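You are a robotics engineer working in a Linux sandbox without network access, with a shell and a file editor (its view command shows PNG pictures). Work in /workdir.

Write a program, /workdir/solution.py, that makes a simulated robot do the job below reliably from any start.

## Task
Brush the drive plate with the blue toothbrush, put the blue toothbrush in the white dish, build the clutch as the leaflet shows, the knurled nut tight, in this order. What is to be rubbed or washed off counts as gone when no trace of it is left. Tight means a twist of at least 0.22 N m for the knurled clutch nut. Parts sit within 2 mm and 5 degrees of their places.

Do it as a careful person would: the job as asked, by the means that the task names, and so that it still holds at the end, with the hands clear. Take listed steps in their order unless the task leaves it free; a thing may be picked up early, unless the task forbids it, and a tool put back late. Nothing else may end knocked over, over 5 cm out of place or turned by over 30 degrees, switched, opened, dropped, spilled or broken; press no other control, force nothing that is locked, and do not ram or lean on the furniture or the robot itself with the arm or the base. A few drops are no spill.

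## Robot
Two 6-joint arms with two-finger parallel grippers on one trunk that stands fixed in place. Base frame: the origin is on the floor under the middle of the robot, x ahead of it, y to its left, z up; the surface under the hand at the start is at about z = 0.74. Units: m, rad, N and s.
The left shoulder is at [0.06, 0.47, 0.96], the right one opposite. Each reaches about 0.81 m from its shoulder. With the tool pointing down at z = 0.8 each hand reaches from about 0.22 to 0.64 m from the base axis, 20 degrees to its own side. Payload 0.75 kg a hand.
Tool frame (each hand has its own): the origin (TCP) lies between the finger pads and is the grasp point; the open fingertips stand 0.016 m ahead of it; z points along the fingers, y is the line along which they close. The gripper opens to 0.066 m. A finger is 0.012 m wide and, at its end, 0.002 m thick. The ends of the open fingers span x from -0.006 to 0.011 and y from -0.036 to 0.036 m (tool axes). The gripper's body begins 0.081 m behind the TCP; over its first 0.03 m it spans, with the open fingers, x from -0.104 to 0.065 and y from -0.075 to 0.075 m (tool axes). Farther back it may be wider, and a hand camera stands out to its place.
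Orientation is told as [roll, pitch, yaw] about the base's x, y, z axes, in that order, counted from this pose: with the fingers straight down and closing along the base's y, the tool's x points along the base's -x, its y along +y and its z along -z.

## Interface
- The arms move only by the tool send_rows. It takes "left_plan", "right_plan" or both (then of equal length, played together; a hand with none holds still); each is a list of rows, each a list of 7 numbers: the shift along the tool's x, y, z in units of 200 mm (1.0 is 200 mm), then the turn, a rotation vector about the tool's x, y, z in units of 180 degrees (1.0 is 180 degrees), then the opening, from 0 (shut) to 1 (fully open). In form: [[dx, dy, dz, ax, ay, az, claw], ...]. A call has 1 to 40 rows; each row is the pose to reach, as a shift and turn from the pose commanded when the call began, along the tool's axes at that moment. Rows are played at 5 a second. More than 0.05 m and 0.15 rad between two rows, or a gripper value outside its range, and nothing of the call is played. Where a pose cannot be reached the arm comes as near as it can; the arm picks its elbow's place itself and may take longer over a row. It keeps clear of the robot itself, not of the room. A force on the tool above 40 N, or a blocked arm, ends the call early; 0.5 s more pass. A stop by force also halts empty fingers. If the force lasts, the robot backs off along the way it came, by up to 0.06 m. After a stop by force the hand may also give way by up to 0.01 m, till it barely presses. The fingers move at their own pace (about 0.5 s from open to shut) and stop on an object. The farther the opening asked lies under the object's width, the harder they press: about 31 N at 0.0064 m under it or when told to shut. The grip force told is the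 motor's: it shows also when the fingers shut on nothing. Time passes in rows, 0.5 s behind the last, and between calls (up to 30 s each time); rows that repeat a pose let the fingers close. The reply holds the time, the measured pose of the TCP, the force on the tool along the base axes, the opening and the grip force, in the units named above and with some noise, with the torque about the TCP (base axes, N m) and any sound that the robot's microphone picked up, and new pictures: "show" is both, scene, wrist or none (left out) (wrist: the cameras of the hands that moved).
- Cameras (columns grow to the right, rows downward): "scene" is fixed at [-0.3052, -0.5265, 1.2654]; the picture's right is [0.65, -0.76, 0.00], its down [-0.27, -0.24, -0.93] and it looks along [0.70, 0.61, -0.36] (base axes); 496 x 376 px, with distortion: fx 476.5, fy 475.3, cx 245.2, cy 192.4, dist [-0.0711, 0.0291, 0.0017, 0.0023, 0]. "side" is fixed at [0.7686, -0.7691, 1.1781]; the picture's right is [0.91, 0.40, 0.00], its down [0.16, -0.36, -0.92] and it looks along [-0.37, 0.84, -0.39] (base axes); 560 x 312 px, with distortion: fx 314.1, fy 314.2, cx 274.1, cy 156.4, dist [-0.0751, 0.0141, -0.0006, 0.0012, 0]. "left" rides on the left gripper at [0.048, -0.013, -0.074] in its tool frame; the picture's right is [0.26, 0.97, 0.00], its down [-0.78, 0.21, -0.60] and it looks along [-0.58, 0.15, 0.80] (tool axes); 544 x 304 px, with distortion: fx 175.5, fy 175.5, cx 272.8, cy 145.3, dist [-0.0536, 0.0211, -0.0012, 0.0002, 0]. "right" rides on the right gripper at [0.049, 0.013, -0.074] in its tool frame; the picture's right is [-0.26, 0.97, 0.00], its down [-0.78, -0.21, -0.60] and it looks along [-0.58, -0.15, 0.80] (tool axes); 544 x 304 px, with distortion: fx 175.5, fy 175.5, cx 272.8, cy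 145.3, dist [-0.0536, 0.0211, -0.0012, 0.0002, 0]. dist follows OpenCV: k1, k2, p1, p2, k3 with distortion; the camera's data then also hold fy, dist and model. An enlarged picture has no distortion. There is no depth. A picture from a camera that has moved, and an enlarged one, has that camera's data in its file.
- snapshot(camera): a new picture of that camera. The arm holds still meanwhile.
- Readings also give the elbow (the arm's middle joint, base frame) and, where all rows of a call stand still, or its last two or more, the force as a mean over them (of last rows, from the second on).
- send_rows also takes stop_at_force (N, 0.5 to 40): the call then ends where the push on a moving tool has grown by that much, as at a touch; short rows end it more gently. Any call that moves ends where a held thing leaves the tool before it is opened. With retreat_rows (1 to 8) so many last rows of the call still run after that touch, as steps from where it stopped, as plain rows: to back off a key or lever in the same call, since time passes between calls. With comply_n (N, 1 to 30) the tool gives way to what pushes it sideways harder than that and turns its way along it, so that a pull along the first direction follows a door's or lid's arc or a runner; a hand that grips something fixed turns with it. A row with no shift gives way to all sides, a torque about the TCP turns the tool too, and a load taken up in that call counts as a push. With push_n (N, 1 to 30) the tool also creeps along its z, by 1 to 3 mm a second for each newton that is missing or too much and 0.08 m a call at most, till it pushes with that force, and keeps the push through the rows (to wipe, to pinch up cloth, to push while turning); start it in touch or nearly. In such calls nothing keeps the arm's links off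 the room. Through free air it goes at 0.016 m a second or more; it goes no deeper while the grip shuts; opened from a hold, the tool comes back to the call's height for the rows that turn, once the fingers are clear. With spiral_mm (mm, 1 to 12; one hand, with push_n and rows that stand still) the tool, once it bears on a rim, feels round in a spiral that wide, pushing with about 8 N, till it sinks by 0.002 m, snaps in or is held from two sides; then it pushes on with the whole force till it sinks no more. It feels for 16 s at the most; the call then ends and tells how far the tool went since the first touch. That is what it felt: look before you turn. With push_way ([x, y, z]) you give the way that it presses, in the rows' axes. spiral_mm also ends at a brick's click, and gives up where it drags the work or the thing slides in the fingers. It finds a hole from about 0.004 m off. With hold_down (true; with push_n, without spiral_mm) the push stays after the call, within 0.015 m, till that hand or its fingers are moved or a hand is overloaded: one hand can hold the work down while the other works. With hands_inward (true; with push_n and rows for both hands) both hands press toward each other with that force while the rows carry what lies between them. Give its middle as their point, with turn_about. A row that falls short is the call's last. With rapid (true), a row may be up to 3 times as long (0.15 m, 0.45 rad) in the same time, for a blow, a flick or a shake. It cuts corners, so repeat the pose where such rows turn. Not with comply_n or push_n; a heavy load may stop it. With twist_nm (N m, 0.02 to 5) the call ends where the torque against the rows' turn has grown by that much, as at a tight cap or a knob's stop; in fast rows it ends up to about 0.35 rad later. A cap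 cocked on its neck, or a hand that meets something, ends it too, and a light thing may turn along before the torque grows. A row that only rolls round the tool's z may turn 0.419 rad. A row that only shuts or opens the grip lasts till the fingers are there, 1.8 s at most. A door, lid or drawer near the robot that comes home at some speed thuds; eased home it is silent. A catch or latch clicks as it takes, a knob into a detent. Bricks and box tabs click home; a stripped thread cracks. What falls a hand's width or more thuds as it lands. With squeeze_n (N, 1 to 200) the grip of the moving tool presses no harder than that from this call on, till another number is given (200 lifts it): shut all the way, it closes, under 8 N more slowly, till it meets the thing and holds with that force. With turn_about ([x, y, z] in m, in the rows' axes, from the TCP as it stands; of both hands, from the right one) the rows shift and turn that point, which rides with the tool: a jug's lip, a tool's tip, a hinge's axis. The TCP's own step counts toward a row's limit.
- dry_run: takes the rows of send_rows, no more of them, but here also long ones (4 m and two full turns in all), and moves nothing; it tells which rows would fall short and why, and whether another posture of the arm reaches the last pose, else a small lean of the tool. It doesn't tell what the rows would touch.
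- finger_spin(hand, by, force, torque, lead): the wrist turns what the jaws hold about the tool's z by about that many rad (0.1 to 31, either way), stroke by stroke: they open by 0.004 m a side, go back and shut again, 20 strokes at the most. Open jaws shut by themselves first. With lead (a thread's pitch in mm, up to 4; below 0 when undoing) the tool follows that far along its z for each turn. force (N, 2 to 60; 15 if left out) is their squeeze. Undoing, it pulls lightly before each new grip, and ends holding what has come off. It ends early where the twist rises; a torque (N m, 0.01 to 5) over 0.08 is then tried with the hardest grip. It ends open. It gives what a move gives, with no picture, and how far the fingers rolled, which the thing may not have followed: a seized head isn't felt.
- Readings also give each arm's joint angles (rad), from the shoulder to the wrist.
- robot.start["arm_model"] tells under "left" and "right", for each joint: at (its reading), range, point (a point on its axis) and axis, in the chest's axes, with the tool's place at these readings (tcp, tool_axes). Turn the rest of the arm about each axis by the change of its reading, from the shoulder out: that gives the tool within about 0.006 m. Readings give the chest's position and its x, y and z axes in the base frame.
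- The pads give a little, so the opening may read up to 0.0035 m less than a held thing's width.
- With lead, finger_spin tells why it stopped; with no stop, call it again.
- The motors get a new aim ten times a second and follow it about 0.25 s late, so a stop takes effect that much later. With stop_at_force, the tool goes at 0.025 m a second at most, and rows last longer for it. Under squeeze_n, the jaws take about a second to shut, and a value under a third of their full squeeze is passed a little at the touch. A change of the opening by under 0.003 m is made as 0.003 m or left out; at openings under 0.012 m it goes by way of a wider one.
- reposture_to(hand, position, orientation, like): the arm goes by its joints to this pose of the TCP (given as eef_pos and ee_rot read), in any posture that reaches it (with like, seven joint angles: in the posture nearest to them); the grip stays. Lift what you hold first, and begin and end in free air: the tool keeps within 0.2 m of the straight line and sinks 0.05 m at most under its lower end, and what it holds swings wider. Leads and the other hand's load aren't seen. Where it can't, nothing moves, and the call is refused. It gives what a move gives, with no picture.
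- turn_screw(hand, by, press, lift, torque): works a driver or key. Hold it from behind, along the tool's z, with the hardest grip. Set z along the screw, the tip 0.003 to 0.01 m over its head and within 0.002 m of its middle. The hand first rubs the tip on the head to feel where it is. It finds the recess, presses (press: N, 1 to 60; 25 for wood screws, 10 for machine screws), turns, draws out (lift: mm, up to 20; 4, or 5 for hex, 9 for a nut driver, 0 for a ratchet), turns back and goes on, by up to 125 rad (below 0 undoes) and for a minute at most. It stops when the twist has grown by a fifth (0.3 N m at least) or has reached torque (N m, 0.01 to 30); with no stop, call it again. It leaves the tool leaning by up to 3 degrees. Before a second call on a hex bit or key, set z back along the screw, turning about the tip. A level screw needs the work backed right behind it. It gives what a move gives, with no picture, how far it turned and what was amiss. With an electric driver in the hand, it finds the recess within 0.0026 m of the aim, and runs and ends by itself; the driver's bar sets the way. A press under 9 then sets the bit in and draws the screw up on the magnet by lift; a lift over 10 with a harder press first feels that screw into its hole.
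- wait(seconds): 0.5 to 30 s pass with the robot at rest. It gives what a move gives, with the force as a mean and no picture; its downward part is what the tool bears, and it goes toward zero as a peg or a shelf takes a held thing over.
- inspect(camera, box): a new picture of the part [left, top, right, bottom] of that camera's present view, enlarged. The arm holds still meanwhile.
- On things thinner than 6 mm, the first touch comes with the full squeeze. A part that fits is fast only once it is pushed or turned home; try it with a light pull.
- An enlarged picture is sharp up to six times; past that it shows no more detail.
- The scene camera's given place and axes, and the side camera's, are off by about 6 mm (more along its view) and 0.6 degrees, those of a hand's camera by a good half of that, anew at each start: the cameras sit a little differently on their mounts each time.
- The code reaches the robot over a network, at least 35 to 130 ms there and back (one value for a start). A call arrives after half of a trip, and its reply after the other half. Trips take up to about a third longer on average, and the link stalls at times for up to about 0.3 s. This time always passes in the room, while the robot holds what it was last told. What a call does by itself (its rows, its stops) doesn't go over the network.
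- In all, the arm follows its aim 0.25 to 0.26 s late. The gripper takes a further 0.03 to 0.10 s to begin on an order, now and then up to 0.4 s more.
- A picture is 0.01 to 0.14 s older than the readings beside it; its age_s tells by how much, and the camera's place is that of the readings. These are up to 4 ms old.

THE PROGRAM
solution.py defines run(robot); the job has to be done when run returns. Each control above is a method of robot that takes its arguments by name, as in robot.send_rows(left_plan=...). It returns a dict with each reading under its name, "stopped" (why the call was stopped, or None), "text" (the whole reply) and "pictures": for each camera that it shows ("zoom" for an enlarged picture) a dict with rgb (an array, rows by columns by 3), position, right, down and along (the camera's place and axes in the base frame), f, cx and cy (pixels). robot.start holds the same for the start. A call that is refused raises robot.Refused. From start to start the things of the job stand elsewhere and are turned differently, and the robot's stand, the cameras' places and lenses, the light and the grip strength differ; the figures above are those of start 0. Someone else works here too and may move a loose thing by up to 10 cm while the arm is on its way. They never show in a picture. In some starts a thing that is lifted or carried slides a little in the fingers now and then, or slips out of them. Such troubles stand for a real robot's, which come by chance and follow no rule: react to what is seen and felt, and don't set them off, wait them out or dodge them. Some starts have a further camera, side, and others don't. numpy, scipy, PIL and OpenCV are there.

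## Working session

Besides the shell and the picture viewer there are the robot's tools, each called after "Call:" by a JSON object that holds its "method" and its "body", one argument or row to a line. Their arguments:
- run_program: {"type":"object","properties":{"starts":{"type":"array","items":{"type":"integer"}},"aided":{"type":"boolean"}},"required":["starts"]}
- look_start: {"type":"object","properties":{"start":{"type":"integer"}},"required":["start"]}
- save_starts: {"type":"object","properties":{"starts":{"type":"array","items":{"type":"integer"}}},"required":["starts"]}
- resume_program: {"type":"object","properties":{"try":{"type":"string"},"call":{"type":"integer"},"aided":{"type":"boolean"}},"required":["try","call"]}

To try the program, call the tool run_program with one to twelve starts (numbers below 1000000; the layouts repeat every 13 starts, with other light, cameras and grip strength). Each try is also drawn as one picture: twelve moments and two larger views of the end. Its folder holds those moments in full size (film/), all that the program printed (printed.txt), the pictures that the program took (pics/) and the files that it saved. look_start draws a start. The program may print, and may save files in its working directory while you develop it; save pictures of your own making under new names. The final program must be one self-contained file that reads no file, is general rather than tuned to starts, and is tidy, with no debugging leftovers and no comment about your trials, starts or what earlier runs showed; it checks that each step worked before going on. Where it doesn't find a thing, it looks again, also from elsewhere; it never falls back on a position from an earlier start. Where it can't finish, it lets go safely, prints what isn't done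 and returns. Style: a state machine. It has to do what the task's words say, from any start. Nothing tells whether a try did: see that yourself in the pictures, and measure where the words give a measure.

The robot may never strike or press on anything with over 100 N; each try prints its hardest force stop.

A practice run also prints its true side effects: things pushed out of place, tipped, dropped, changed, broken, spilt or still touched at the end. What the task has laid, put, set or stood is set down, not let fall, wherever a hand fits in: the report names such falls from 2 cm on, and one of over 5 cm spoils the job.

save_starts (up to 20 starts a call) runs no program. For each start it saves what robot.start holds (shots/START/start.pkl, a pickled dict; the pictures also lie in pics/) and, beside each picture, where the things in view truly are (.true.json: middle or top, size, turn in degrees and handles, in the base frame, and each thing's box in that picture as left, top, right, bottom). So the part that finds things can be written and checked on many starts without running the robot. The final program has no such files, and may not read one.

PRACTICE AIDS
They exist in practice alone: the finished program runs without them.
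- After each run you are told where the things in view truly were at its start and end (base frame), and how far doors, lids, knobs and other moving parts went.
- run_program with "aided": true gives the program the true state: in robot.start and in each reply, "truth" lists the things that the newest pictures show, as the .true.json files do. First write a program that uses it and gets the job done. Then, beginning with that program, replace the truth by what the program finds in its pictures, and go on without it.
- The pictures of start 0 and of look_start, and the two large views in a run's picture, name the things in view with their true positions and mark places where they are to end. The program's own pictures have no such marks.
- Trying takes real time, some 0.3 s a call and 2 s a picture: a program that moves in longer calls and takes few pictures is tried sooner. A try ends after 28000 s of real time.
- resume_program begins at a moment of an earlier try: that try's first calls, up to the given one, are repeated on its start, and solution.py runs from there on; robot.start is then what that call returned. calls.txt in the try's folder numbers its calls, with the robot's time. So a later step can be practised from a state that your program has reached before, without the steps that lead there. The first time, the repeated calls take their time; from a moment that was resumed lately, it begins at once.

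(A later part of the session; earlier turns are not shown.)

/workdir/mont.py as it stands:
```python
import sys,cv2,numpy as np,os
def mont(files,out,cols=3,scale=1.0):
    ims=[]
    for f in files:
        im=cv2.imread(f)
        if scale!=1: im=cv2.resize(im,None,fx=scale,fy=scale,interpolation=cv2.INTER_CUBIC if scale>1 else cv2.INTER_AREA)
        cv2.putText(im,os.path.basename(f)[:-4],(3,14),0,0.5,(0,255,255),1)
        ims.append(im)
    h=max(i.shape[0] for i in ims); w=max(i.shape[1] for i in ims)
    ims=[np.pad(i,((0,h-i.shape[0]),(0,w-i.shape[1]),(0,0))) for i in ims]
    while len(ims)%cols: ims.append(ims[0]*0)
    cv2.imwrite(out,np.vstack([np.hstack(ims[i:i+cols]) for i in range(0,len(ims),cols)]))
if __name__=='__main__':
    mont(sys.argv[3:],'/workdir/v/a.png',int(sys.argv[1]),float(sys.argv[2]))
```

```bash
cd /workdir; for s in 89 78 67 72; do echo "#### $s"; sed -n '/== take_brush/,$p' runs/039_start$s/out.txt | grep -v '^  take \|^  grip\|righting inf' | cut -c1-170 | head -75; done
```

```text
#### 89
== take_brush t=211 cpu 14 
  33 sight toothbrush 0.98 144 [-4.2  0.9  0.4 -0.  -0.   0.4]  T(413,-114,15) d[-3  3 -1] y-2/-2 t177
  34 sight toothbrush 1.00 77 [-0.4 -0.   0.7 -0.  -0.1  0.1]  T(413,-114,15) d[-4  3  0] y-2/-1 t177
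  closed [-0.6 -0.4 -1.1] [-1.5 -1.6  2.9] w11.4
  35 hold toothbrush 1.00 52 [-1.7  0.1 -0.3 -0.1 -0.2  0.4] w11.4 wide 1.00 T(412,-113,50) d[-4  2  0] y-1/-1 t177
SPOIL 1
  righting 2.2 (array([ 540., -180.,  740.,    0.,    0.,  -75.]), array([ 0.44,  1.12,  1.03,  1.75,  1.49, -2.22]))
== right_brush t=261 cpu 16 
  righting 2.2 (array([ 540., -180.,  740.,    0.,    0.,  -75.]), array([ 0.44,  1.12,  1.03,  1.75,  1.49, -2.22]))
  flip [-2.2  1.1 -0.1] [-7.2 -4.4  0.8] w11.3
== take_brush t=286 cpu 18 
  36 sight toothbrush 0.91 126 [-29.1   0.3   1.3  -0.    0.    0.4]  T(516,-88,7) d[-2  3  1] y-76/-75 t3
  righting 2.2 (array([ 540., -180.,  740.,    0.,    0.,  -75.]), array([ 0.42,  1.13,  1.04,  1.76,  1.52, -2.23]))
  righting 1.8 (array([ 540., -180.,  740.,    0.,    0.,  -75.]), array([0.42, 1.15, 1.03, 1.77, 1.52, 0.9 ]))
  righting 1.2 (array([ 500., -120.,  740.,    0.,    0.,  135.]), array([ 0.81,  1.05,  0.98, -1.46,  1.5 , -1.17]))
  righting 1.0 (array([ 500., -120.,  740.,    0.,    0.,  135.]), array([ 0.79,  0.97,  0.99, -1.27,  1.42, -1.26]))
  37 sight toothbrush 0.75 104 [-0.3  0.4 -1.2  0.  -0.2 -0.2]  T(516,-88,7) d[-2  4  3] y-76/-75 t3
  closed [1.5 1.8 0.6] [-7.5 -3.8  2. ] w14.3
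  38 hold toothbrush 0.66 46 [-3.8 -1.1 -1.   0.1  0.4 -0. ] w14.3 wide 0.60 T(517,-89,40) d[-4  8  3] y-75/-75 t5
== right_brush t=316 cpu 27 
  righting 1.0 (array([ 500., -120.,  740.,    0.,    0.,  135.]), array([ 0.79,  0.97,  0.99, -1.27,  1.42, -1.26]))
  flip [-0.2 -2.4  1.2] [-6.2 -6.3  2.8] w14.6
== take_brush t=339 cpu 29 
  39 sight toothbrush 0.86 145 [ 20.7  -3.5 -15.6  -2.4 -11.6   4.3]  T(540,-163,4) d[ -1   8 -14] y135/140 t176
  40 sight toothbrush 0.95 63 [ 0.1  2.5 -0.1  0.1  2.3 -2.6]  T(540,-163,4) d[ -3   7 -14] y135/137 t176
  closed [-0.9  0.7 -0.7] [-3.9 -3.3  1.2] w14.0
  41 hold toothbrush 0.74 46 [ 1.7 -1.   1.4 -0.   0.9  0.2] w14.0 wide 1.00 T(541,-161,41) d[ -4   7 -13] y135/137 t175
SPOIL 2
  righting 4.5 (array([480., -40., 740.,   0.,   0.,  15.]), array([ 0.46,  1.06,  1.25,  1.54,  1.2 , -1.04]))
== right_brush t=365 cpu 31 
  righting 4.5 (array([480., -40., 740.,   0.,   0.,  15.]), array([ 0.46,  1.06,  1.25,  1.54,  1.2 , -1.04]))
  flip [-0.5  0.1  0.5] [-5.1 -2.7  2.6] w14.6
== take_brush t=385 cpu 33 
  42 sight toothbrush 0.98 132 [-2.5 -9.6  6.8 -0.1  4.9 11.6]  T(416,-70,11) d[-5  2 -1] y27/27 t178
  43 sight toothbrush 0.99 70 [ 0.4 -0.1 -0.4  0.   0.1  0.5]  T(416,-70,11) d[-4  2 -1] y27/27 t178
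  closed [ 0.9  0.8 -0.1] [0.8 0.6 5.6] w10.9
  44 hold toothbrush 0.98 49 [-0.1  0.3  0.7 -0.1  1.2  0.2] w10.9 wide 0.98 T(417,-67,46) d[-5  2  1] y27/27 t178
SPOIL 3
  righting 3.1 (array([ 500., -160.,  740.,   -0.,   -0.,  -90.]), array([ 0.53,  1.09,  1.25,  2.13,  1.42, -2.51]))
== right_brush t=410 cpu 35 
  righting 3.1 (array([ 500., -160.,  740.,   -0.,   -0.,  -90.]), array([ 0.53,  1.09,  1.25,  2.13,  1.42, -2.51]))
  flip [-1.1 -0.   0.2] [-6.2 -3.6  1.3] w11.2
== take_brush t=436 cpu 37 
  45 sight toothbrush 0.92 108 [-28.9   0.8   0.3   0.    0.    0.1]  T(502,-65,7) d[-3  4  2] y-90/-90 t3
  righting 2.2 (array([ 540., -180.,  740.,    0.,    0.,  -75.]), array([ 0.42,  1.13,  1.04,  1.76,  1.52, -2.23]))
  righting 1.8 (array([ 540., -180.,  740.,    0.,    0.,  -75.]), array([0.43, 1.15, 1.03, 1.77, 1.52, 0.9 ]))
  righting 1.2 (array([ 500., -120.,  740.,    0.,    0.,  135.]), array([ 0.81,  1.05,  0.98, -1.46,  1.5 , -1.17]))
  righting 1.0 (array([ 500., -120.,  740.,    0.,    0.,  135.]), array([ 0.79,  0.97,  0.99, -1.27,  1.42, -1.26]))
  46 sight toothbrush 0.78 119 [ 2.1  0.5 -0.7 -0.  -0.1 -0.1]  T(502,-65,7) d[-3  2  3] y-90/-90 t3
  closed [2.1 0.9 0.4] [-6.9 -4.7  3.8] w14.2
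  47 hold toothbrush 0.75 62 [-4.5  0.1 -1.1 -0.1  0.4 -0.4] w14.2 wide 0.77 T(503,-64,43) d[-3  6  3] y-89/-89 t4
== right_brush t=468 cpu 46 
  righting 1.2 (array([ 500., -120.,  740.,    0.,    0.,  135.]), array([ 0.81,  1.05,  0.98, -1.46,  1.5 , -1.17]))
  flip [ 2.6 -1.7  0.7] [-1.2 -0.9  3.4] w12.3
== take_brush t=492 cpu 48 
  48 sight toothbrush 0.99 166 [15.2 -0.7  0.4 -0.9  0.1  0.6]  T(542,-161,4) d[-2  1  2] y135/136 t176
  49 sight toothbrush 0.93 68 [ 1.5 -0.9 -1.4  0.1  0.2 -0.3]  T(542,-161,4) d[-2  3  1] y135/135 t176
  closed [-0.7 -0.3 -0.5] [-1.5 -1.6  3.5] w11.1
  50 hold toothbrush 1.00 53 [-0.8 -0.7  1.2 -0.2  1.7  0.3] w10.9 wide 1.00 T(543,-161,39) d[-3  3  1] y135/136 t178
SPOIL 4
  righting 4.5 (array([480., -40., 740.,   0.,   0.,  15.]), array([ 0.46,  1.06,  1.25,  1.54,  1.2 , -1.04]))
== right_brush t=515 cpu 50 
  righting 4.5 (array([480., -40., 740.,   0.,   0.,  15.]), array([ 0.46,  1.06,  1.25,  1.54,  1.2 , -1.04]))
  flip [0.5 1.  0.3] [-5.9 -3.2  2.9] w11.4
== take_brush t=531 cpu 51 
  51 sight toothbrush 0.66 81 [25.5  0.2  1.6  0.   4.4 -0.8]  T(425,-57,7) d[-37 -13   1] y23/-159 t80
  righting 2.8 (array([ 460., -160.,  740.,   -0.,   -0., -165.]), array([0.37, 0.85, 1.51, 0.97, 1.02, 2.57]))
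  righting 2.5 (array([ 460., -160.,  740.,    0.,    0.,  180.]), array([ 0.38,  0.78,  1.68,  1.17,  0.81, -0.57]))
  righting 3.1 (array([ 500., -140.,  740.,    0.,    0.,   15.]), array([ 0.94,  1.14,  0.93, -0.9 ,  1.38,  0.82]))
  righting 2.0 (array([320., -20., 740.,  -0.,  -0., -90.]), array([ 0.78,  1.14,  0.89,  0.7 ,  1.52, -0.87]))
  righting 3.3 (array([ 480., -140.,  740.,   -0.,   -0., -105.]), array([ 0.38,  1.14,  0.93,  0.81,  1.45, -0.99]))
  52 sight toothbrush 0.54 88 [ 0.4  0.2 -0.9  0.   0.1 -0.1]  T(425,-57,7) d[-37 -14   1] y23/-159 t80
  closed [ 2.2 -2.  -0.5] [ 0.5 -2.2  8.5] w0.0
Trouble: the fingers missed the toothbrush.
== recover t=560 cpu 59 
#### 78
== take_brush t=212 cpu 14 
  33 sight toothbrush 0.98 146 [-3.1  0.   0.4 -0.  -0.   0.6]  T(425,-91,15) d[ 2  0 -1] y-1/-1 t177
  34 sight toothbrush 0.95 72 [ 0.4  0.1  0.8  0.  -0.1  0.1]  T(425,-91,15) d[3 0 0] y-1/-1 t177
  closed [ 0.3 -1.3 -1.1] [1.5 0.7 2.1] w11.7
  35 hold toothbrush 0.98 52 [-1.5  0.2 -0.8 -0.  -0.5  0.4] w11.7 wide 0.98 T(424,-92,47) d[1 0 0] y0/-1 t177
SPOIL 1
  righting 2.2 (array([ 500., -120.,  740.,    0.,    0.,  -75.]), array([ 0.59,  1.1 ,  1.08,  1.83,  1.4 , -2.25]))
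== right_brush t=266 cpu 16 
  righting 2.2 (array([ 500., -120.,  740.,    0.,    0.,  -75.]), array([ 0.59,  1.1 ,  1.08,  1.83,  1.4 , -2.25]))
  flip [-1.8  0.2  0.1] [-7.3 -5.9  0.9] w11.1
== take_brush t=290 cpu 17 
  36 sight toothbrush 0.89 102 [-30.    2.2   0.2   0.    0.   -0. ]  T(469,-24,7) d[3 0 3] y-74/-75 t3
  righting 2.2 (array([ 500., -120.,  740.,    0.,    0.,  -75.]), array([ 0.57,  1.1 ,  1.1 ,  1.84,  1.43, -2.27]))
  righting 2.2 (array([ 500., -120.,  740.,   -0.,   -0.,  -90.]), array([0.58, 1.06, 1.21, 2.05, 1.26, 0.72]))
  righting 1.3 (array([ 500., -120.,  740.,    0.,    0.,  -75.]), array([0.56, 0.97, 1.16, 1.55, 1.24, 1.02]))
  righting 0.4 (array([320., -80., 740.,   0.,   0., 105.]), array([ 1.09,  0.81,  1.32, -0.81,  1.97, -0.72]))
  37 sight toothbrush 0.74 106 [ 1.8  0.3 -0.2 -0.  -0.2 -0.3]  T(469,-24,7) d[ 3 -2  3] y-74/-75 t3
  closed [1.2 1.2 1.1] [-5.9 -4.6  5.8] w14.6
  38 hold toothbrush 0.63 52 [-3.4 -0.1 -1.6 -0.3  0.3  0. ] w14.6 wide 0.56 T(468,-25,38) d[3 2 4] y-74/-74 t3
== right_brush t=316 cpu 23 
  righting 0.4 (array([320., -80., 740.,   0.,   0., 105.]), array([ 1.09,  0.81,  1.32, -0.81,  1.97, -0.72]))
  flip [ 1.2 -1.2  0.1] [ 2.2  3.4 -2. ] w12.6
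== take_brush t=339 cpu 24 
  39 sight toothbrush 0.99 126 [14.6 -0.9 -3.2 -0.7  0.6 -0.1]  T(332,-135,4) d[ 3  0 -1] y105/105 t176
  40 sight toothbrush 1.00 77 [ 0.3  1.7  0.3 -0.1 -1.3 -0. ]  T(332,-135,4) d[ 2  0 -1] y105/105 t176
  closed [-1.6 -2.5 -1.8] [-3.2 -3.6  2.3] w11.4
   TEXT stopped in row 7 (right hand): the held thing left the tool; the commanded pose is now the measured one
Trouble: the toothbrush slipped out of the hand.
== recover t=363 cpu 24 
== take_brush t=366 cpu 24 
  41 sight toothbrush 0.98 138 [-1.4  3.5 -7.7 -1.  -5.1  0.5]  T(326,-135,4) d[ 3  0 -2] y107/106 t176
  42 sight toothbrush 1.00 77 [ 0.3  1.5  1.  -0.  -2.5  0.3]  T(326,-135,4) d[ 2 -1 -1] y107/106 t176
  closed [ 0.2 -0.7 -1.4] [-1.  -2.4  3.4] w11.6
  43 hold toothbrush 1.00 54 [-1.8  0.4  2.8  0.   2.7  0.9] w11.6 wide 1.00 T(325,-137,40) d[ 2 -1  0] y108/107 t178
SPOIL 2
  righting 4.0 (array([ 380., -180.,  740.,   -0.,   -0., -150.]), array([ 1.14,  1.11,  1.15, -0.98,  1.89, -2.59]))
== right_brush t=384 cpu 26 
  righting 4.0 (array([ 380., -180.,  740.,   -0.,   -0., -150.]), array([ 1.14,  1.11,  1.15, -0.98,  1.89, -2.59]))
  flip [-0.1  1.1 -0.3] [-1.1 -3.2  2.2] w11.6
== take_brush t=403 cpu 27 
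  44 sight toothbrush 1.00 133 [ 6.7 -2.2 -2.5  0.2  2.2  0.8]  T(431,-147,4) d[ 3  1 -2] y-148/-149 t176
  45 sight toothbrush 0.87 65 [ 0.8  1.4  0.1 -0.   0.4 -0. ]  T(431,-147,4) d[ 3 -1 -2] y-148/-149 t176
  closed [ 0.  -0.1 -0.7] [-1.3 -1.2  1.6] w13.8
  46 hold toothbrush 1.00 62 [ 1.3  0.9 -0.3  0.1 -2.5  0.6] w13.8 wide 1.00 T(431,-148,40) d[ 3 -1 -3] y-148/-148 t177
SPOIL 3
  righting 2.2 (array([ 500., -120.,  740.,    0.,    0.,  -75.]), array([ 0.59,  1.1 ,  1.08,  1.83,  1.4 , -2.25]))
== right_brush t=434 cpu 29 
  righting 2.2 (array([ 500., -120.,  740.,    0.,    0.,  -75.]), array([ 0.59,  1.1 ,  1.08,  1.83,  1.4 , -2.25]))
  flip [ 1.2  0.9 -0.7] [-7.6 -5.9  0.5] w11.2
== take_brush t=459 cpu 31 
  47 sight toothbrush 0.87 103 [-28.2  -1.6   0.8   0.1  -0.    0.3]  T(473,-28,7) d[3 3 2] y-74/-75 t3
  righting 2.2 (array([ 500., -120.,  740.,    0.,    0.,  -75.]), array([ 0.57,  1.1 ,  1.1 ,  1.84,  1.43, -2.27]))
  righting 2.2 (array([ 500., -100.,  740.,   -0.,   -0.,  -90.]), array([0.61, 1.1 , 1.14, 2.06, 1.22, 0.74]))
  righting 1.3 (array([ 500., -120.,  740.,    0.,    0.,  -75.]), array([0.56, 0.97, 1.16, 1.56, 1.24, 1.01]))
  righting 0.4 (array([320., -80., 740.,   0.,   0., 105.]), array([ 1.1 ,  0.81,  1.32, -0.81,  1.98, -0.72]))
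  48 sight toothbrush 0.82 117 [-1.2  0.3  0.4 -0.   0.1 -0.2]  T(473,-28,7) d[3 4 2] y-74/-75 t3
  closed [1.7 0.8 1.1] [-6.2 -3.4  3.4] w14.6
  49 hold toothbrush 0.70 59 [ 0.6  0.7 -1.2  0.  -0.  -0.6] w14.6 wide 0.58 T(475,-28,41) d[2 3 2] y-74/-75 t1
== right_brush t=499 cpu 37 
  righting 0.4 (array([320., -80., 740.,   0.,   0., 105.]), array([ 1.1 ,  0.81,  1.32, -0.81,  1.98, -0.72]))
  flip [ 1.  -0.3 -0.2] [ 4.1  6.3 -2.6] w14.6
== take_brush t=522 cpu 38 
  50 sight toothbrush 0.93 113 [23.6 -1.9 -9.2  2.3  3.7 -0.6]  T(331,-129,4) d[ 3  5 -6] y106/105 t176
Trouble: the toothbrush is out of reach.
== recover t=527 cpu 38 
== take_brush t=529 cpu 38 
  51 sight toothbrush 0.99 138 [-3.8  0.8  3.6 -1.6 -0.8  0.3]  T(331,-129,4) d[ 3  1 -3] y106/105 t176
  52 sight toothbrush 1.00 75 [ 0.5  1.8  1.7 -0.1 -3.6  0.6]  T(331,-129,4) d[ 2  0 -1] y106/105 t176
  closed [ 0.8 -1.   0.1] [-1.3 -2.7  3.5] w11.1
  53 hold toothbrush 1.00 51 [-2.6  1.   1.7 -0.   1.7  0.3] w11.1 wide 1.00 T(330,-130,39) d[ 2 -1  0] y106/106 t177
SPOIL 4
  righting 4.0 (array([ 380., -180.,  740.,   -0.,   -0., -150.]), array([ 1.14,  1.11,  1.15, -0.98,  1.89, -2.59]))
== right_brush t=550 cpu 40 
  righting 4.0 (array([ 380., -180.,  740.,   -0.,   -0., -150.]), array([ 1.14,  1.11,  1.15, -0.98,  1.89, -2.59]))
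  flip [ 0.5  0.4 -0.7] [-3.  -6.4  2.6] w11.4
#### 67
== take_brush t=207 cpu 13 
  33 sight toothbrush 0.97 142 [-3.  -1.1  0.6 -0.  -0.1 -1.3]  T(462,-114,15) d[-2 -2  0] y-8/-7 t177
  34 sight toothbrush 0.99 74 [-0.4  0.2  0.9  0.  -0.1  0.1]  T(462,-114,15) d[-2 -2  0] y-8/-7 t177
  closed [ 0.1  0.3 -0.9] [-7.1 -6.   0.3] w11.8
  35 hold toothbrush 0.98 52 [-0.4 -0.1 -2.2 -0.  -1.4  0.4] w11.8 wide 0.96 T(463,-112,48) d[-3 -2 -1] y-8/-7 t178
SPOIL 1
  righting 2.3 (array([ 360., -160.,  740.,    0.,    0.,  -60.]), array([ 0.65,  0.8 ,  1.77,  1.81,  1.6 , -2.55]))
== right_brush t=258 cpu 16 
  righting 2.3 (array([ 360., -160.,  740.,    0.,    0.,  -60.]), array([ 0.65,  0.8 ,  1.77,  1.81,  1.6 , -2.55]))
  flip [-1.4 -2.3  0.3] [-2.2 -2.7  1.7] w11.3
== take_brush t=283 cpu 17 
  36 sight toothbrush 0.93 104 [-25.1   0.6   0.3   0.    0.    1.4]  T(314,-77,7) d[-2 -1  2] y-62/-61 t3
  righting 2.3 (array([ 360., -160.,  740.,    0.,    0.,  -60.]), array([ 0.62,  0.82,  1.77,  1.8 ,  1.64, -2.56]))
  righting 1.7 (array([ 360., -160.,  740.,    0.,    0.,  -60.]), array([0.63, 0.83, 1.77, 1.8 , 1.64, 0.57]))
  righting 0.4 (array([ 300., -100.,  740.,    0.,    0.,  105.]), array([ 1.09,  0.83,  1.43, -0.8 ,  2.04, -0.59]))
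  righting 0.2 (array([ 340., -120.,  740.,    0.,    0.,   90.]), array([ 0.96,  0.76,  1.4 , -0.58,  2.02, -0.52]))
  37 sight toothbrush 0.79 121 [ 1.9  0.4 -0.1 -0.   0.   0.2]  T(314,-77,7) d[-1 -3  2] y-62/-62 t3
  closed [1.3 1.3 1.2] [-1.8 -2.7  3.8] w14.2
  38 hold toothbrush 0.74 64 [-4.2  0.2 -0.4 -0.2 -0.  -1.4] w14.2 wide 0.78 T(315,-76,42) d[-4  0  2] y-61/-60 t6
== right_brush t=315 cpu 25 
  righting 0.4 (array([ 300., -100.,  740.,    0.,    0.,  105.]), array([ 1.09,  0.83,  1.43, -0.8 ,  2.04, -0.59]))
  flip [ 0.5 -0.3  1.5] [ 2.8  4.5 -0.5] w12.2
== take_brush t=339 cpu 27 
  39 sight toothbrush 1.00 122 [16.9 -0.6 -3.5 -0.6  1.9 -0.2]  T(316,-150,4) d[-2 -2 -1] y104/105 t176
  40 sight toothbrush 1.00 75 [ 0.5 -1.   0.7  0.1 -2.3  0.4]  T(316,-150,4) d[-1 -2 -1] y104/105 t176
  closed [-0.1  1.  -0. ] [0.9 0.7 5.1] w11.0
  41 hold toothbrush 1.00 51 [-1.2  0.   0.7  0.   1.6 -0.1] w11.0 wide 1.00 T(316,-150,41) d[-1 -4 -2] y104/105 t178
SPOIL 2
  righting 3.7 (array([ 360., -220.,  740.,   -0.,   -0., -165.]), array([ 1.04,  1.08,  1.18, -0.73,  1.98, -2.42]))
== right_brush t=359 cpu 28 
  righting 3.7 (array([ 360., -220.,  740.,   -0.,   -0., -165.]), array([ 1.04,  1.08,  1.18, -0.73,  1.98, -2.42]))
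  flip [-0.8 -0.1 -0.2] [-3.9 -4.8  2.4] w11.6
== take_brush t=378 cpu 30 
  42 sight toothbrush 0.57 75 [-38.6  45.2  15.8  -3.3   8.1 -13.8]  T(414,-168,7) d[ 64 -68   8] y-168/-179 t80
  43 sight toothbrush 0.37 61 [-21.3  40.6   0.6  -2.   -1.4  -9.4]  T(414,-168,7) d[ 47 -68  -5] y-168/-174 t80
  44 sight toothbrush 0.50 83 [-22.   35.5  -2.1  -7.4   4.6 -11.5]  T(414,-168,7) d[ 44 -64  -8] y-168/-177 t80
== search t=398 cpu 32 
  46 sight toothbrush 0.89 125 [ 3.3  0.7 -1.9 -0.  -2.  -0.4]  T(414,-168,7) d[-7 -1  0] y-168/-165 t80
  righting 1.3 (array([ 360., -180.,  740.,    0.,    0.,  180.]), array([ 0.95,  1.01,  1.15, -0.34,  1.68, -2.09]))
  righting 1.3 (array([ 360., -180.,  740.,    0.,    0.,  180.]), array([ 0.94,  1.02,  1.12, -0.35,  1.69,  1.04]))
  righting 3.0 (array([300., -40., 740.,   0.,   0., 105.]), array([ 0.78,  1.14,  0.91,  0.75,  1.63, -1.07]))
  righting 1.7 (array([ 360., -180.,  740.,    0.,    0.,  180.]), array([ 1.04,  0.91,  1.38, -0.56,  1.45,  1.18]))
  47 sight toothbrush 0.80 129 [-9.8 -0.7 -1.1  0.   0.2  0.2]  T(414,-168,7) d[2 2 1] y-168/-166 t80
  closed [-0.4  2.4 -0. ] [-4.  -2.   5.8] w13.6
  48 hold toothbrush 0.69 97 [ 5.5  1.  -1.7 -0.  -1.4 -0.7] w13.6 wide 0.68 T(413,-164,42) d[-4  0  0] y-166/-164 t86
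== right_brush t=425 cpu 41 
  righting 1.3 (array([ 360., -180.,  740.,    0.,    0.,  180.]), array([ 0.94,  1.02,  1.12, -0.35,  1.69,  1.04]))
  flip [ 0.4  2.4 -1.7] [-0.2  0.2  1. ] w14.2
== take_brush t=444 cpu 42 
  49 sight toothbrush 1.00 144 [ 3.  -4.7 -4.8  1.5  4.  -2.6]  T(428,-173,4) d[-1 -2 -4] y177/177 t176
Trouble: the toothbrush is out of reach.
== recover t=452 cpu 43 
== take_brush t=454 cpu 43 
  50 sight toothbrush 1.00 146 [-0.4  0.4 -1.1  0.8  0.5 -0.1]  T(428,-173,4) d[-1 -2 -6] y177/177 t176
Trouble: the toothbrush is out of reach.
== recover t=455 cpu 43 
== take_brush t=457 cpu 43 
  51 sight toothbrush 1.00 146 [ 0.1 -0.1 -0.   0.5  0.  -0.1]  T(428,-173,4) d[-1 -2 -6] y177/177 t176
Trouble: the toothbrush is out of reach.
== recover t=459 cpu 43 
== take_brush t=460 cpu 43 
  52 sight toothbrush 1.00 146 [-0.1  0.4  0.2  0.7 -0.1  0.1]  T(428,-173,4) d[-1 -2 -5] y177/177 t176
Trouble: the toothbrush is out of reach.
== recover t=462 cpu 44 
== take_brush t=464 cpu 44 
  53 sight toothbrush 1.00 147 [ 0.2  0.7  0.8  1.1 -0.4  0.1]  T(428,-173,4) d[-1 -3 -5] y177/177 t176
Trouble: the toothbrush is out of reach.
Traceback (most recent call last):
  File "solution.py", line 2172, in run
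    state = state and state()
                      ~~~~~^^
  File "solution.py", line 2721, in g
    print('\n=='[name not in('rub','inspect_plate'):],name,'t=%.0f'%max(h.reply['time'] for h in s.hands),'cpu %.0f'%time.process_time(),s.step[0].name if name in('take_p
                                                                                                                                                                          
  File "solution.py", line 2279, in take_brush
#### 72
== take_brush t=304 cpu 16 
  48 sight toothbrush 0.99 141 [-1.4  1.2  0.4 -0.  -0.1  1. ]  T(438,-199,15) d[-1  6 -1] y-2/-1 t177
  49 sight toothbrush 0.99 74 [-0.5  0.   0.8 -0.  -0.1  0. ]  T(438,-199,15) d[-2  6  0] y-2/-1 t177
  closed [-0.2 -0.2 -1.8] [-0.3  0.1  3.6] w12.2
  50 hold toothbrush 0.94 48 [-1.3 -0.1 -0.4 -0.  -0.5  0.3] w12.2 wide 0.94 T(437,-199,48) d[-3  5 -1] y-2/-1 t177
SPOIL 1
  righting 2.0 (array([ 500., -180.,  740.,    0.,    0.,  -60.]), array([ 0.42,  1.05,  1.18,  1.74,  1.72, -2.31]))
== right_brush t=353 cpu 18 
  righting 2.0 (array([ 500., -180.,  740.,    0.,    0.,  -60.]), array([ 0.42,  1.05,  1.18,  1.74,  1.72, -2.31]))
  flip [0.8 0.5 0.7] [1.4 0.8 2.5] w11.2
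== take_brush t=378 cpu 20 
  51 sight toothbrush 0.89 130 [-26.7  -1.2   0.8   0.1   0.    0.3]  T(456,-102,7) d[-3  6  2] y-62/-60 t3
  righting 2.1 (array([ 500., -180.,  740.,    0.,    0.,  -60.]), array([ 0.4 ,  1.07,  1.17,  1.75,  1.75, -2.31]))
  righting 1.8 (array([ 460., -100.,  740.,    0.,    0.,  -60.]), array([0.57, 1.1 , 1.12, 1.85, 1.62, 0.83]))
  righting 1.2 (array([340.,  20., 740.,   0.,   0., 150.]), array([ 1.13,  1.09,  0.88, -1.29,  1.65, -1.23]))
  righting 0.8 (array([320.,  20., 740.,   0.,   0., 150.]), array([ 1.15,  0.97,  0.97, -1.09,  1.59, -1.25]))
  52 sight toothbrush 0.75 109 [ 1.7  0.3 -0.8  0.1 -0.2 -0.3]  T(456,-102,7) d[-3  5  3] y-62/-60 t3
  closed [2.3 0.8 0.6] [-5.9 -2.8  5.9] w14.2
  53 hold toothbrush 0.62 42 [-4.  -0.7 -0.7 -0.   0.3 -0.6] w14.2 wide 0.72 T(456,-102,38) d[-5  8  3] y-60/-59 t5
== right_brush t=412 cpu 31 
  righting 0.8 (array([320.,  20., 740.,   0.,   0., 150.]), array([ 1.15,  0.97,  0.97, -1.09,  1.59, -1.25]))
  flip [ 1.9 -0.6  0.8] [0.6 3.3 2.2] w14.9
== take_brush t=438 cpu 33 
  54 sight toothbrush 1.00 168 [ 9.1 -0.4  0.7  0.4 -0.2  1.9]  T(380,-14,4) d[-5  3  2] y150/152 t176
  55 sight toothbrush 1.00 70 [-0.2 -1.2 -0.7  0.2  0.2 -0.4]  T(380,-14,4) d[-5  4  1] y150/152 t176
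  closed [-0.3  0.8  0. ] [2.  3.3 6.3] w10.9
  56 hold toothbrush 0.92 47 [-0.6 -0.6 -0.4 -0.1  0.9  0.1] w10.9 wide 0.90 T(377,-16,35) d[-4  5 -1] y150/152 t177
SPOIL 2
  righting 5.1 (array([460., -20., 740.,   0.,   0.,   0.]), array([ 0.51,  0.92,  1.58,  2.05,  1.03, -1.33]))
== right_brush t=460 cpu 35 
  righting 5.1 (array([460., -20., 740.,   0.,   0.,   0.]), array([ 0.51,  0.92,  1.58,  2.05,  1.03, -1.33]))
  flip [0.6 1.2 0.3] [-2.6 -1.   3.1] w11.5
== take_brush t=480 cpu 37 
  57 sight toothbrush 0.97 151 [ 7.3  4.1 -0.4 -1.6 -0.8  8.6]  T(402,-20,4) d[-7  5  0] y8/9 t176
  58 sight toothbrush 1.00 63 [-0.3 -0.3 -0.1  0.  -0.2  0.9]  T(402,-20,4) d[-7  4  0] y8/10 t176
  closed [ 0.4 -0.3 -0.9] [-2.3 -2.3  3.2] w11.0
  59 hold toothbrush 0.98 48 [-0.5  0.6  0.7  0.1  1.9 -0. ] w11.0 wide 0.98 T(401,-20,36) d[-7  4  0] y7/9 t176
SPOIL 3
  righting 2.6 (array([440., -80., 740.,   0.,   0., -60.]), array([ 0.65,  1.16,  1.09,  2.02,  1.65, -2.35]))
== right_brush t=512 cpu 39 
  righting 2.6 (array([440., -80., 740.,   0.,   0., -60.]), array([ 0.65,  1.16,  1.09,  2.02,  1.65, -2.35]))
  flip [-1.6 -0.7  0.3] [-5.5 -5.5  1.9] w11.0
== take_brush t=538 cpu 42 
  60 sight toothbrush 0.91 102 [-30.9   0.9   0.9   0.1  -0.    0.4]  T(396,-1,7) d[-7  8  2] y-62/-60 t3
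  righting 2.1 (array([ 500., -180.,  740.,    0.,    0.,  -60.]), array([ 0.4 ,  1.07,  1.17,  1.75,  1.75, -2.31]))
  righting 1.8 (array([ 460., -100.,  740.,    0.,    0.,  -60.]), array([0.57, 1.1 , 1.12, 1.85, 1.62, 0.83]))
  righting 1.2 (array([340.,  20., 740.,   0.,   0., 150.]), array([ 1.13,  1.09,  0.88, -1.29,  1.65, -1.23]))
  righting 0.8 (array([320.,  20., 740.,   0.,   0., 150.]), array([ 1.15,  0.97,  0.97, -1.09,  1.59, -1.25]))
  61 sight toothbrush 0.78 112 [-2.2 -0.3  0.6 -0.   0.2 -0.2]  T(396,-1,7) d[-8 10  1] y-62/-60 t3
  closed [2.3 1.7 1.6] [-2.  -2.7  5.2] w14.4
  62 hold toothbrush 0.63 43 [-0.4  0.  -1.1  0.   0.1 -0.9] w14.4 wide 0.60 T(396,-1,36) d[-8  9  3] y-60/-59 t1
== right_brush t=570 cpu 51 
  righting 0.8 (array([320.,  20., 740.,   0.,   0., 150.]), array([ 1.15,  0.97,  0.97, -1.09,  1.59, -1.25]))
  flip [ 1.4 -0.3  1.2] [0.9 1.2 1.5] w15.0
== take_brush t=593 cpu 53 
  63 sight toothbrush 0.94 158 [16.5  1.4 -0.3  0.8 -0.4  0.7]  T(372,-12,4) d[-5  3  2] y149/151 t176
  64 sight toothbrush 1.00 71 [-0.1 -1.3 -0.9  0.2  0.2 -0.4]  T(372,-12,4) d[-4  4  1] y149/150 t176
  closed [-0.4  0.2 -1.5] [2.6 3.2 7.1] w11.4
  65 hold toothbrush 0.92 46 [-0.4 -0.7  0.4 -0.1  1.3  0.3] w11.4 wide 0.96 T(372,-12,38) d[-4  3  0] y149/150 t177
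SPOIL 4
  righting 5.1 (array([460., -20., 740.,   0.,   0.,   0.]), array([ 0.51,  0.92,  1.58,  2.05,  1.03, -1.33]))
== right_brush t=612 cpu 55 
  righting 5.1 (array([460., -20., 740.,   0.,   0.,   0.]), array([ 0.51,  0.92,  1.58,  2.05,  1.03, -1.33]))
  flip [0.3 0.6 0.5] [-1.4 -2.1  1.2] w11.8
== take_brush t=633 cpu 57 
  66 sight toothbrush 0.94 150 [ 7.8  0.2 -1.6 -0.2 -1.5  2.6]  T(403,-25,4) d[-7  5 -1] y2/3 t176
  67 sight toothbrush 0.90 63 [ 0.2 -0.5 -0.6  0.   0.1  1. ]  T(403,-25,4) d[-7  5 -1] y2/4 t176
  closed [-0.1 -0.6 -1.8] [-6.5 -6.7  1.8] w11.8
  68 hold toothbrush 1.00 49 [-1.   0.5  2.8  0.1  3.   0. ] w11.8 wide 1.00 T(403,-24,39) d[-7  4  0] y1/3 t178
== finish t=660 cpu 58 
Not done: brush the drive plate; put the toothbrush in the dish; build the clutch; tighten the nut.
```

```bash
cd /workdir && sed -n '/recover t=560/,$p' runs/039_start89/out.txt | grep -v '^  take \|^  grip\|righting ' | cut -c1-170 | head -40; sed -n '/right_brush t=550/,$p' runs/039_start78/out.txt | grep -v '^  take \|^  grip\|righting ' | cut -c1-170 | head -12; python3 mont.py 3 1 runs/039_start89/d039* runs/039_start89/d051* runs/039_start89/d052* runs/039_start67/d042* runs/039_start67/d046* runs/039_start67/d047*
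```

```text
== recover t=560 cpu 59 
== take_brush t=562 cpu 59 
  53 sight toothbrush 0.71 113 [19.5 -3.8 20.7  0.1 -5.3 -1. ]  T(425,-57,7) d[-20  -6   1] y23/25 t80
  54 sight toothbrush 0.65 40 [-1.1 -0.2  0.5  0.   0.1  0. ]  T(425,-57,7) d[-21  -6   1] y23/25 t80
  closed [2.2 3.1 5.5] [-4.2 -5.6  8. ] w13.9
  55 hold toothbrush 0.73 39 [-2.  -0.5 -1.9 -0.  -1.1 -0.1] w13.5 wide 0.75 T(421,-60,33) d[-24  -8   3] y25/26 t85
== right_brush t=597 cpu 63 
  flip [ 0.3  0.8 -0.7] [-5.8 -6.2  2.8] w14.0
== take_brush t=613 cpu 64 
  56 sight toothbrush 0.94 158 [18.5 -1.9 -4.9 -1.5 -1.2 -1.6]  T(324,-75,4) d[-2  2 -3] y88/88 t176
  57 sight toothbrush 1.00 75 [ 1.   0.5 -0.7  0.  -0.4 -0.2]  T(324,-75,4) d[-3  3 -3] y88/88 t176
  closed [-0.3  0.4  0.3] [-0.1  1.1  6.9] w11.1
  58 hold toothbrush 1.00 53 [-0.4  0.   2.6 -0.   2.   0.3] w11.1 wide 0.98 T(324,-74,40) d[-3  2 -1] y88/88 t177
== finish t=634 cpu 65 
Not done: brush the drive plate; put the toothbrush in the dish; build the clutch; tighten the nut.
== right_brush t=550 cpu 40 
  flip [ 0.5  0.4 -0.7] [-3.  -6.4  2.6] w11.4
== take_brush t=569 cpu 41 
  54 sight toothbrush 0.99 134 [ 6.8 -3.4 -2.5 -0.4  2.2  4.6]  T(430,-146,4) d[ 4  1 -2] y-145/-145 t176
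Trouble: the toothbrush is out of reach.
== recover t=578 cpu 41 
== take_brush t=580 cpu 41 
  55 sight toothbrush 1.00 140 [-0.5 -0.1 -0.4 -0.5  0.2  0. ]  T(430,-146,4) d[ 4  1 -2] y-145/-145 t176
Trouble: the toothbrush is out of reach.
== recover t=582 cpu 42 
== take_brush t=584 cpu 42 
  56 sight toothbrush 1.00 141 [ 0.1 -0.1 -0.2 -0.1 -0.1 -0. ]  T(430,-146,4) d[ 4  1 -2] y-145/-145 t176
```

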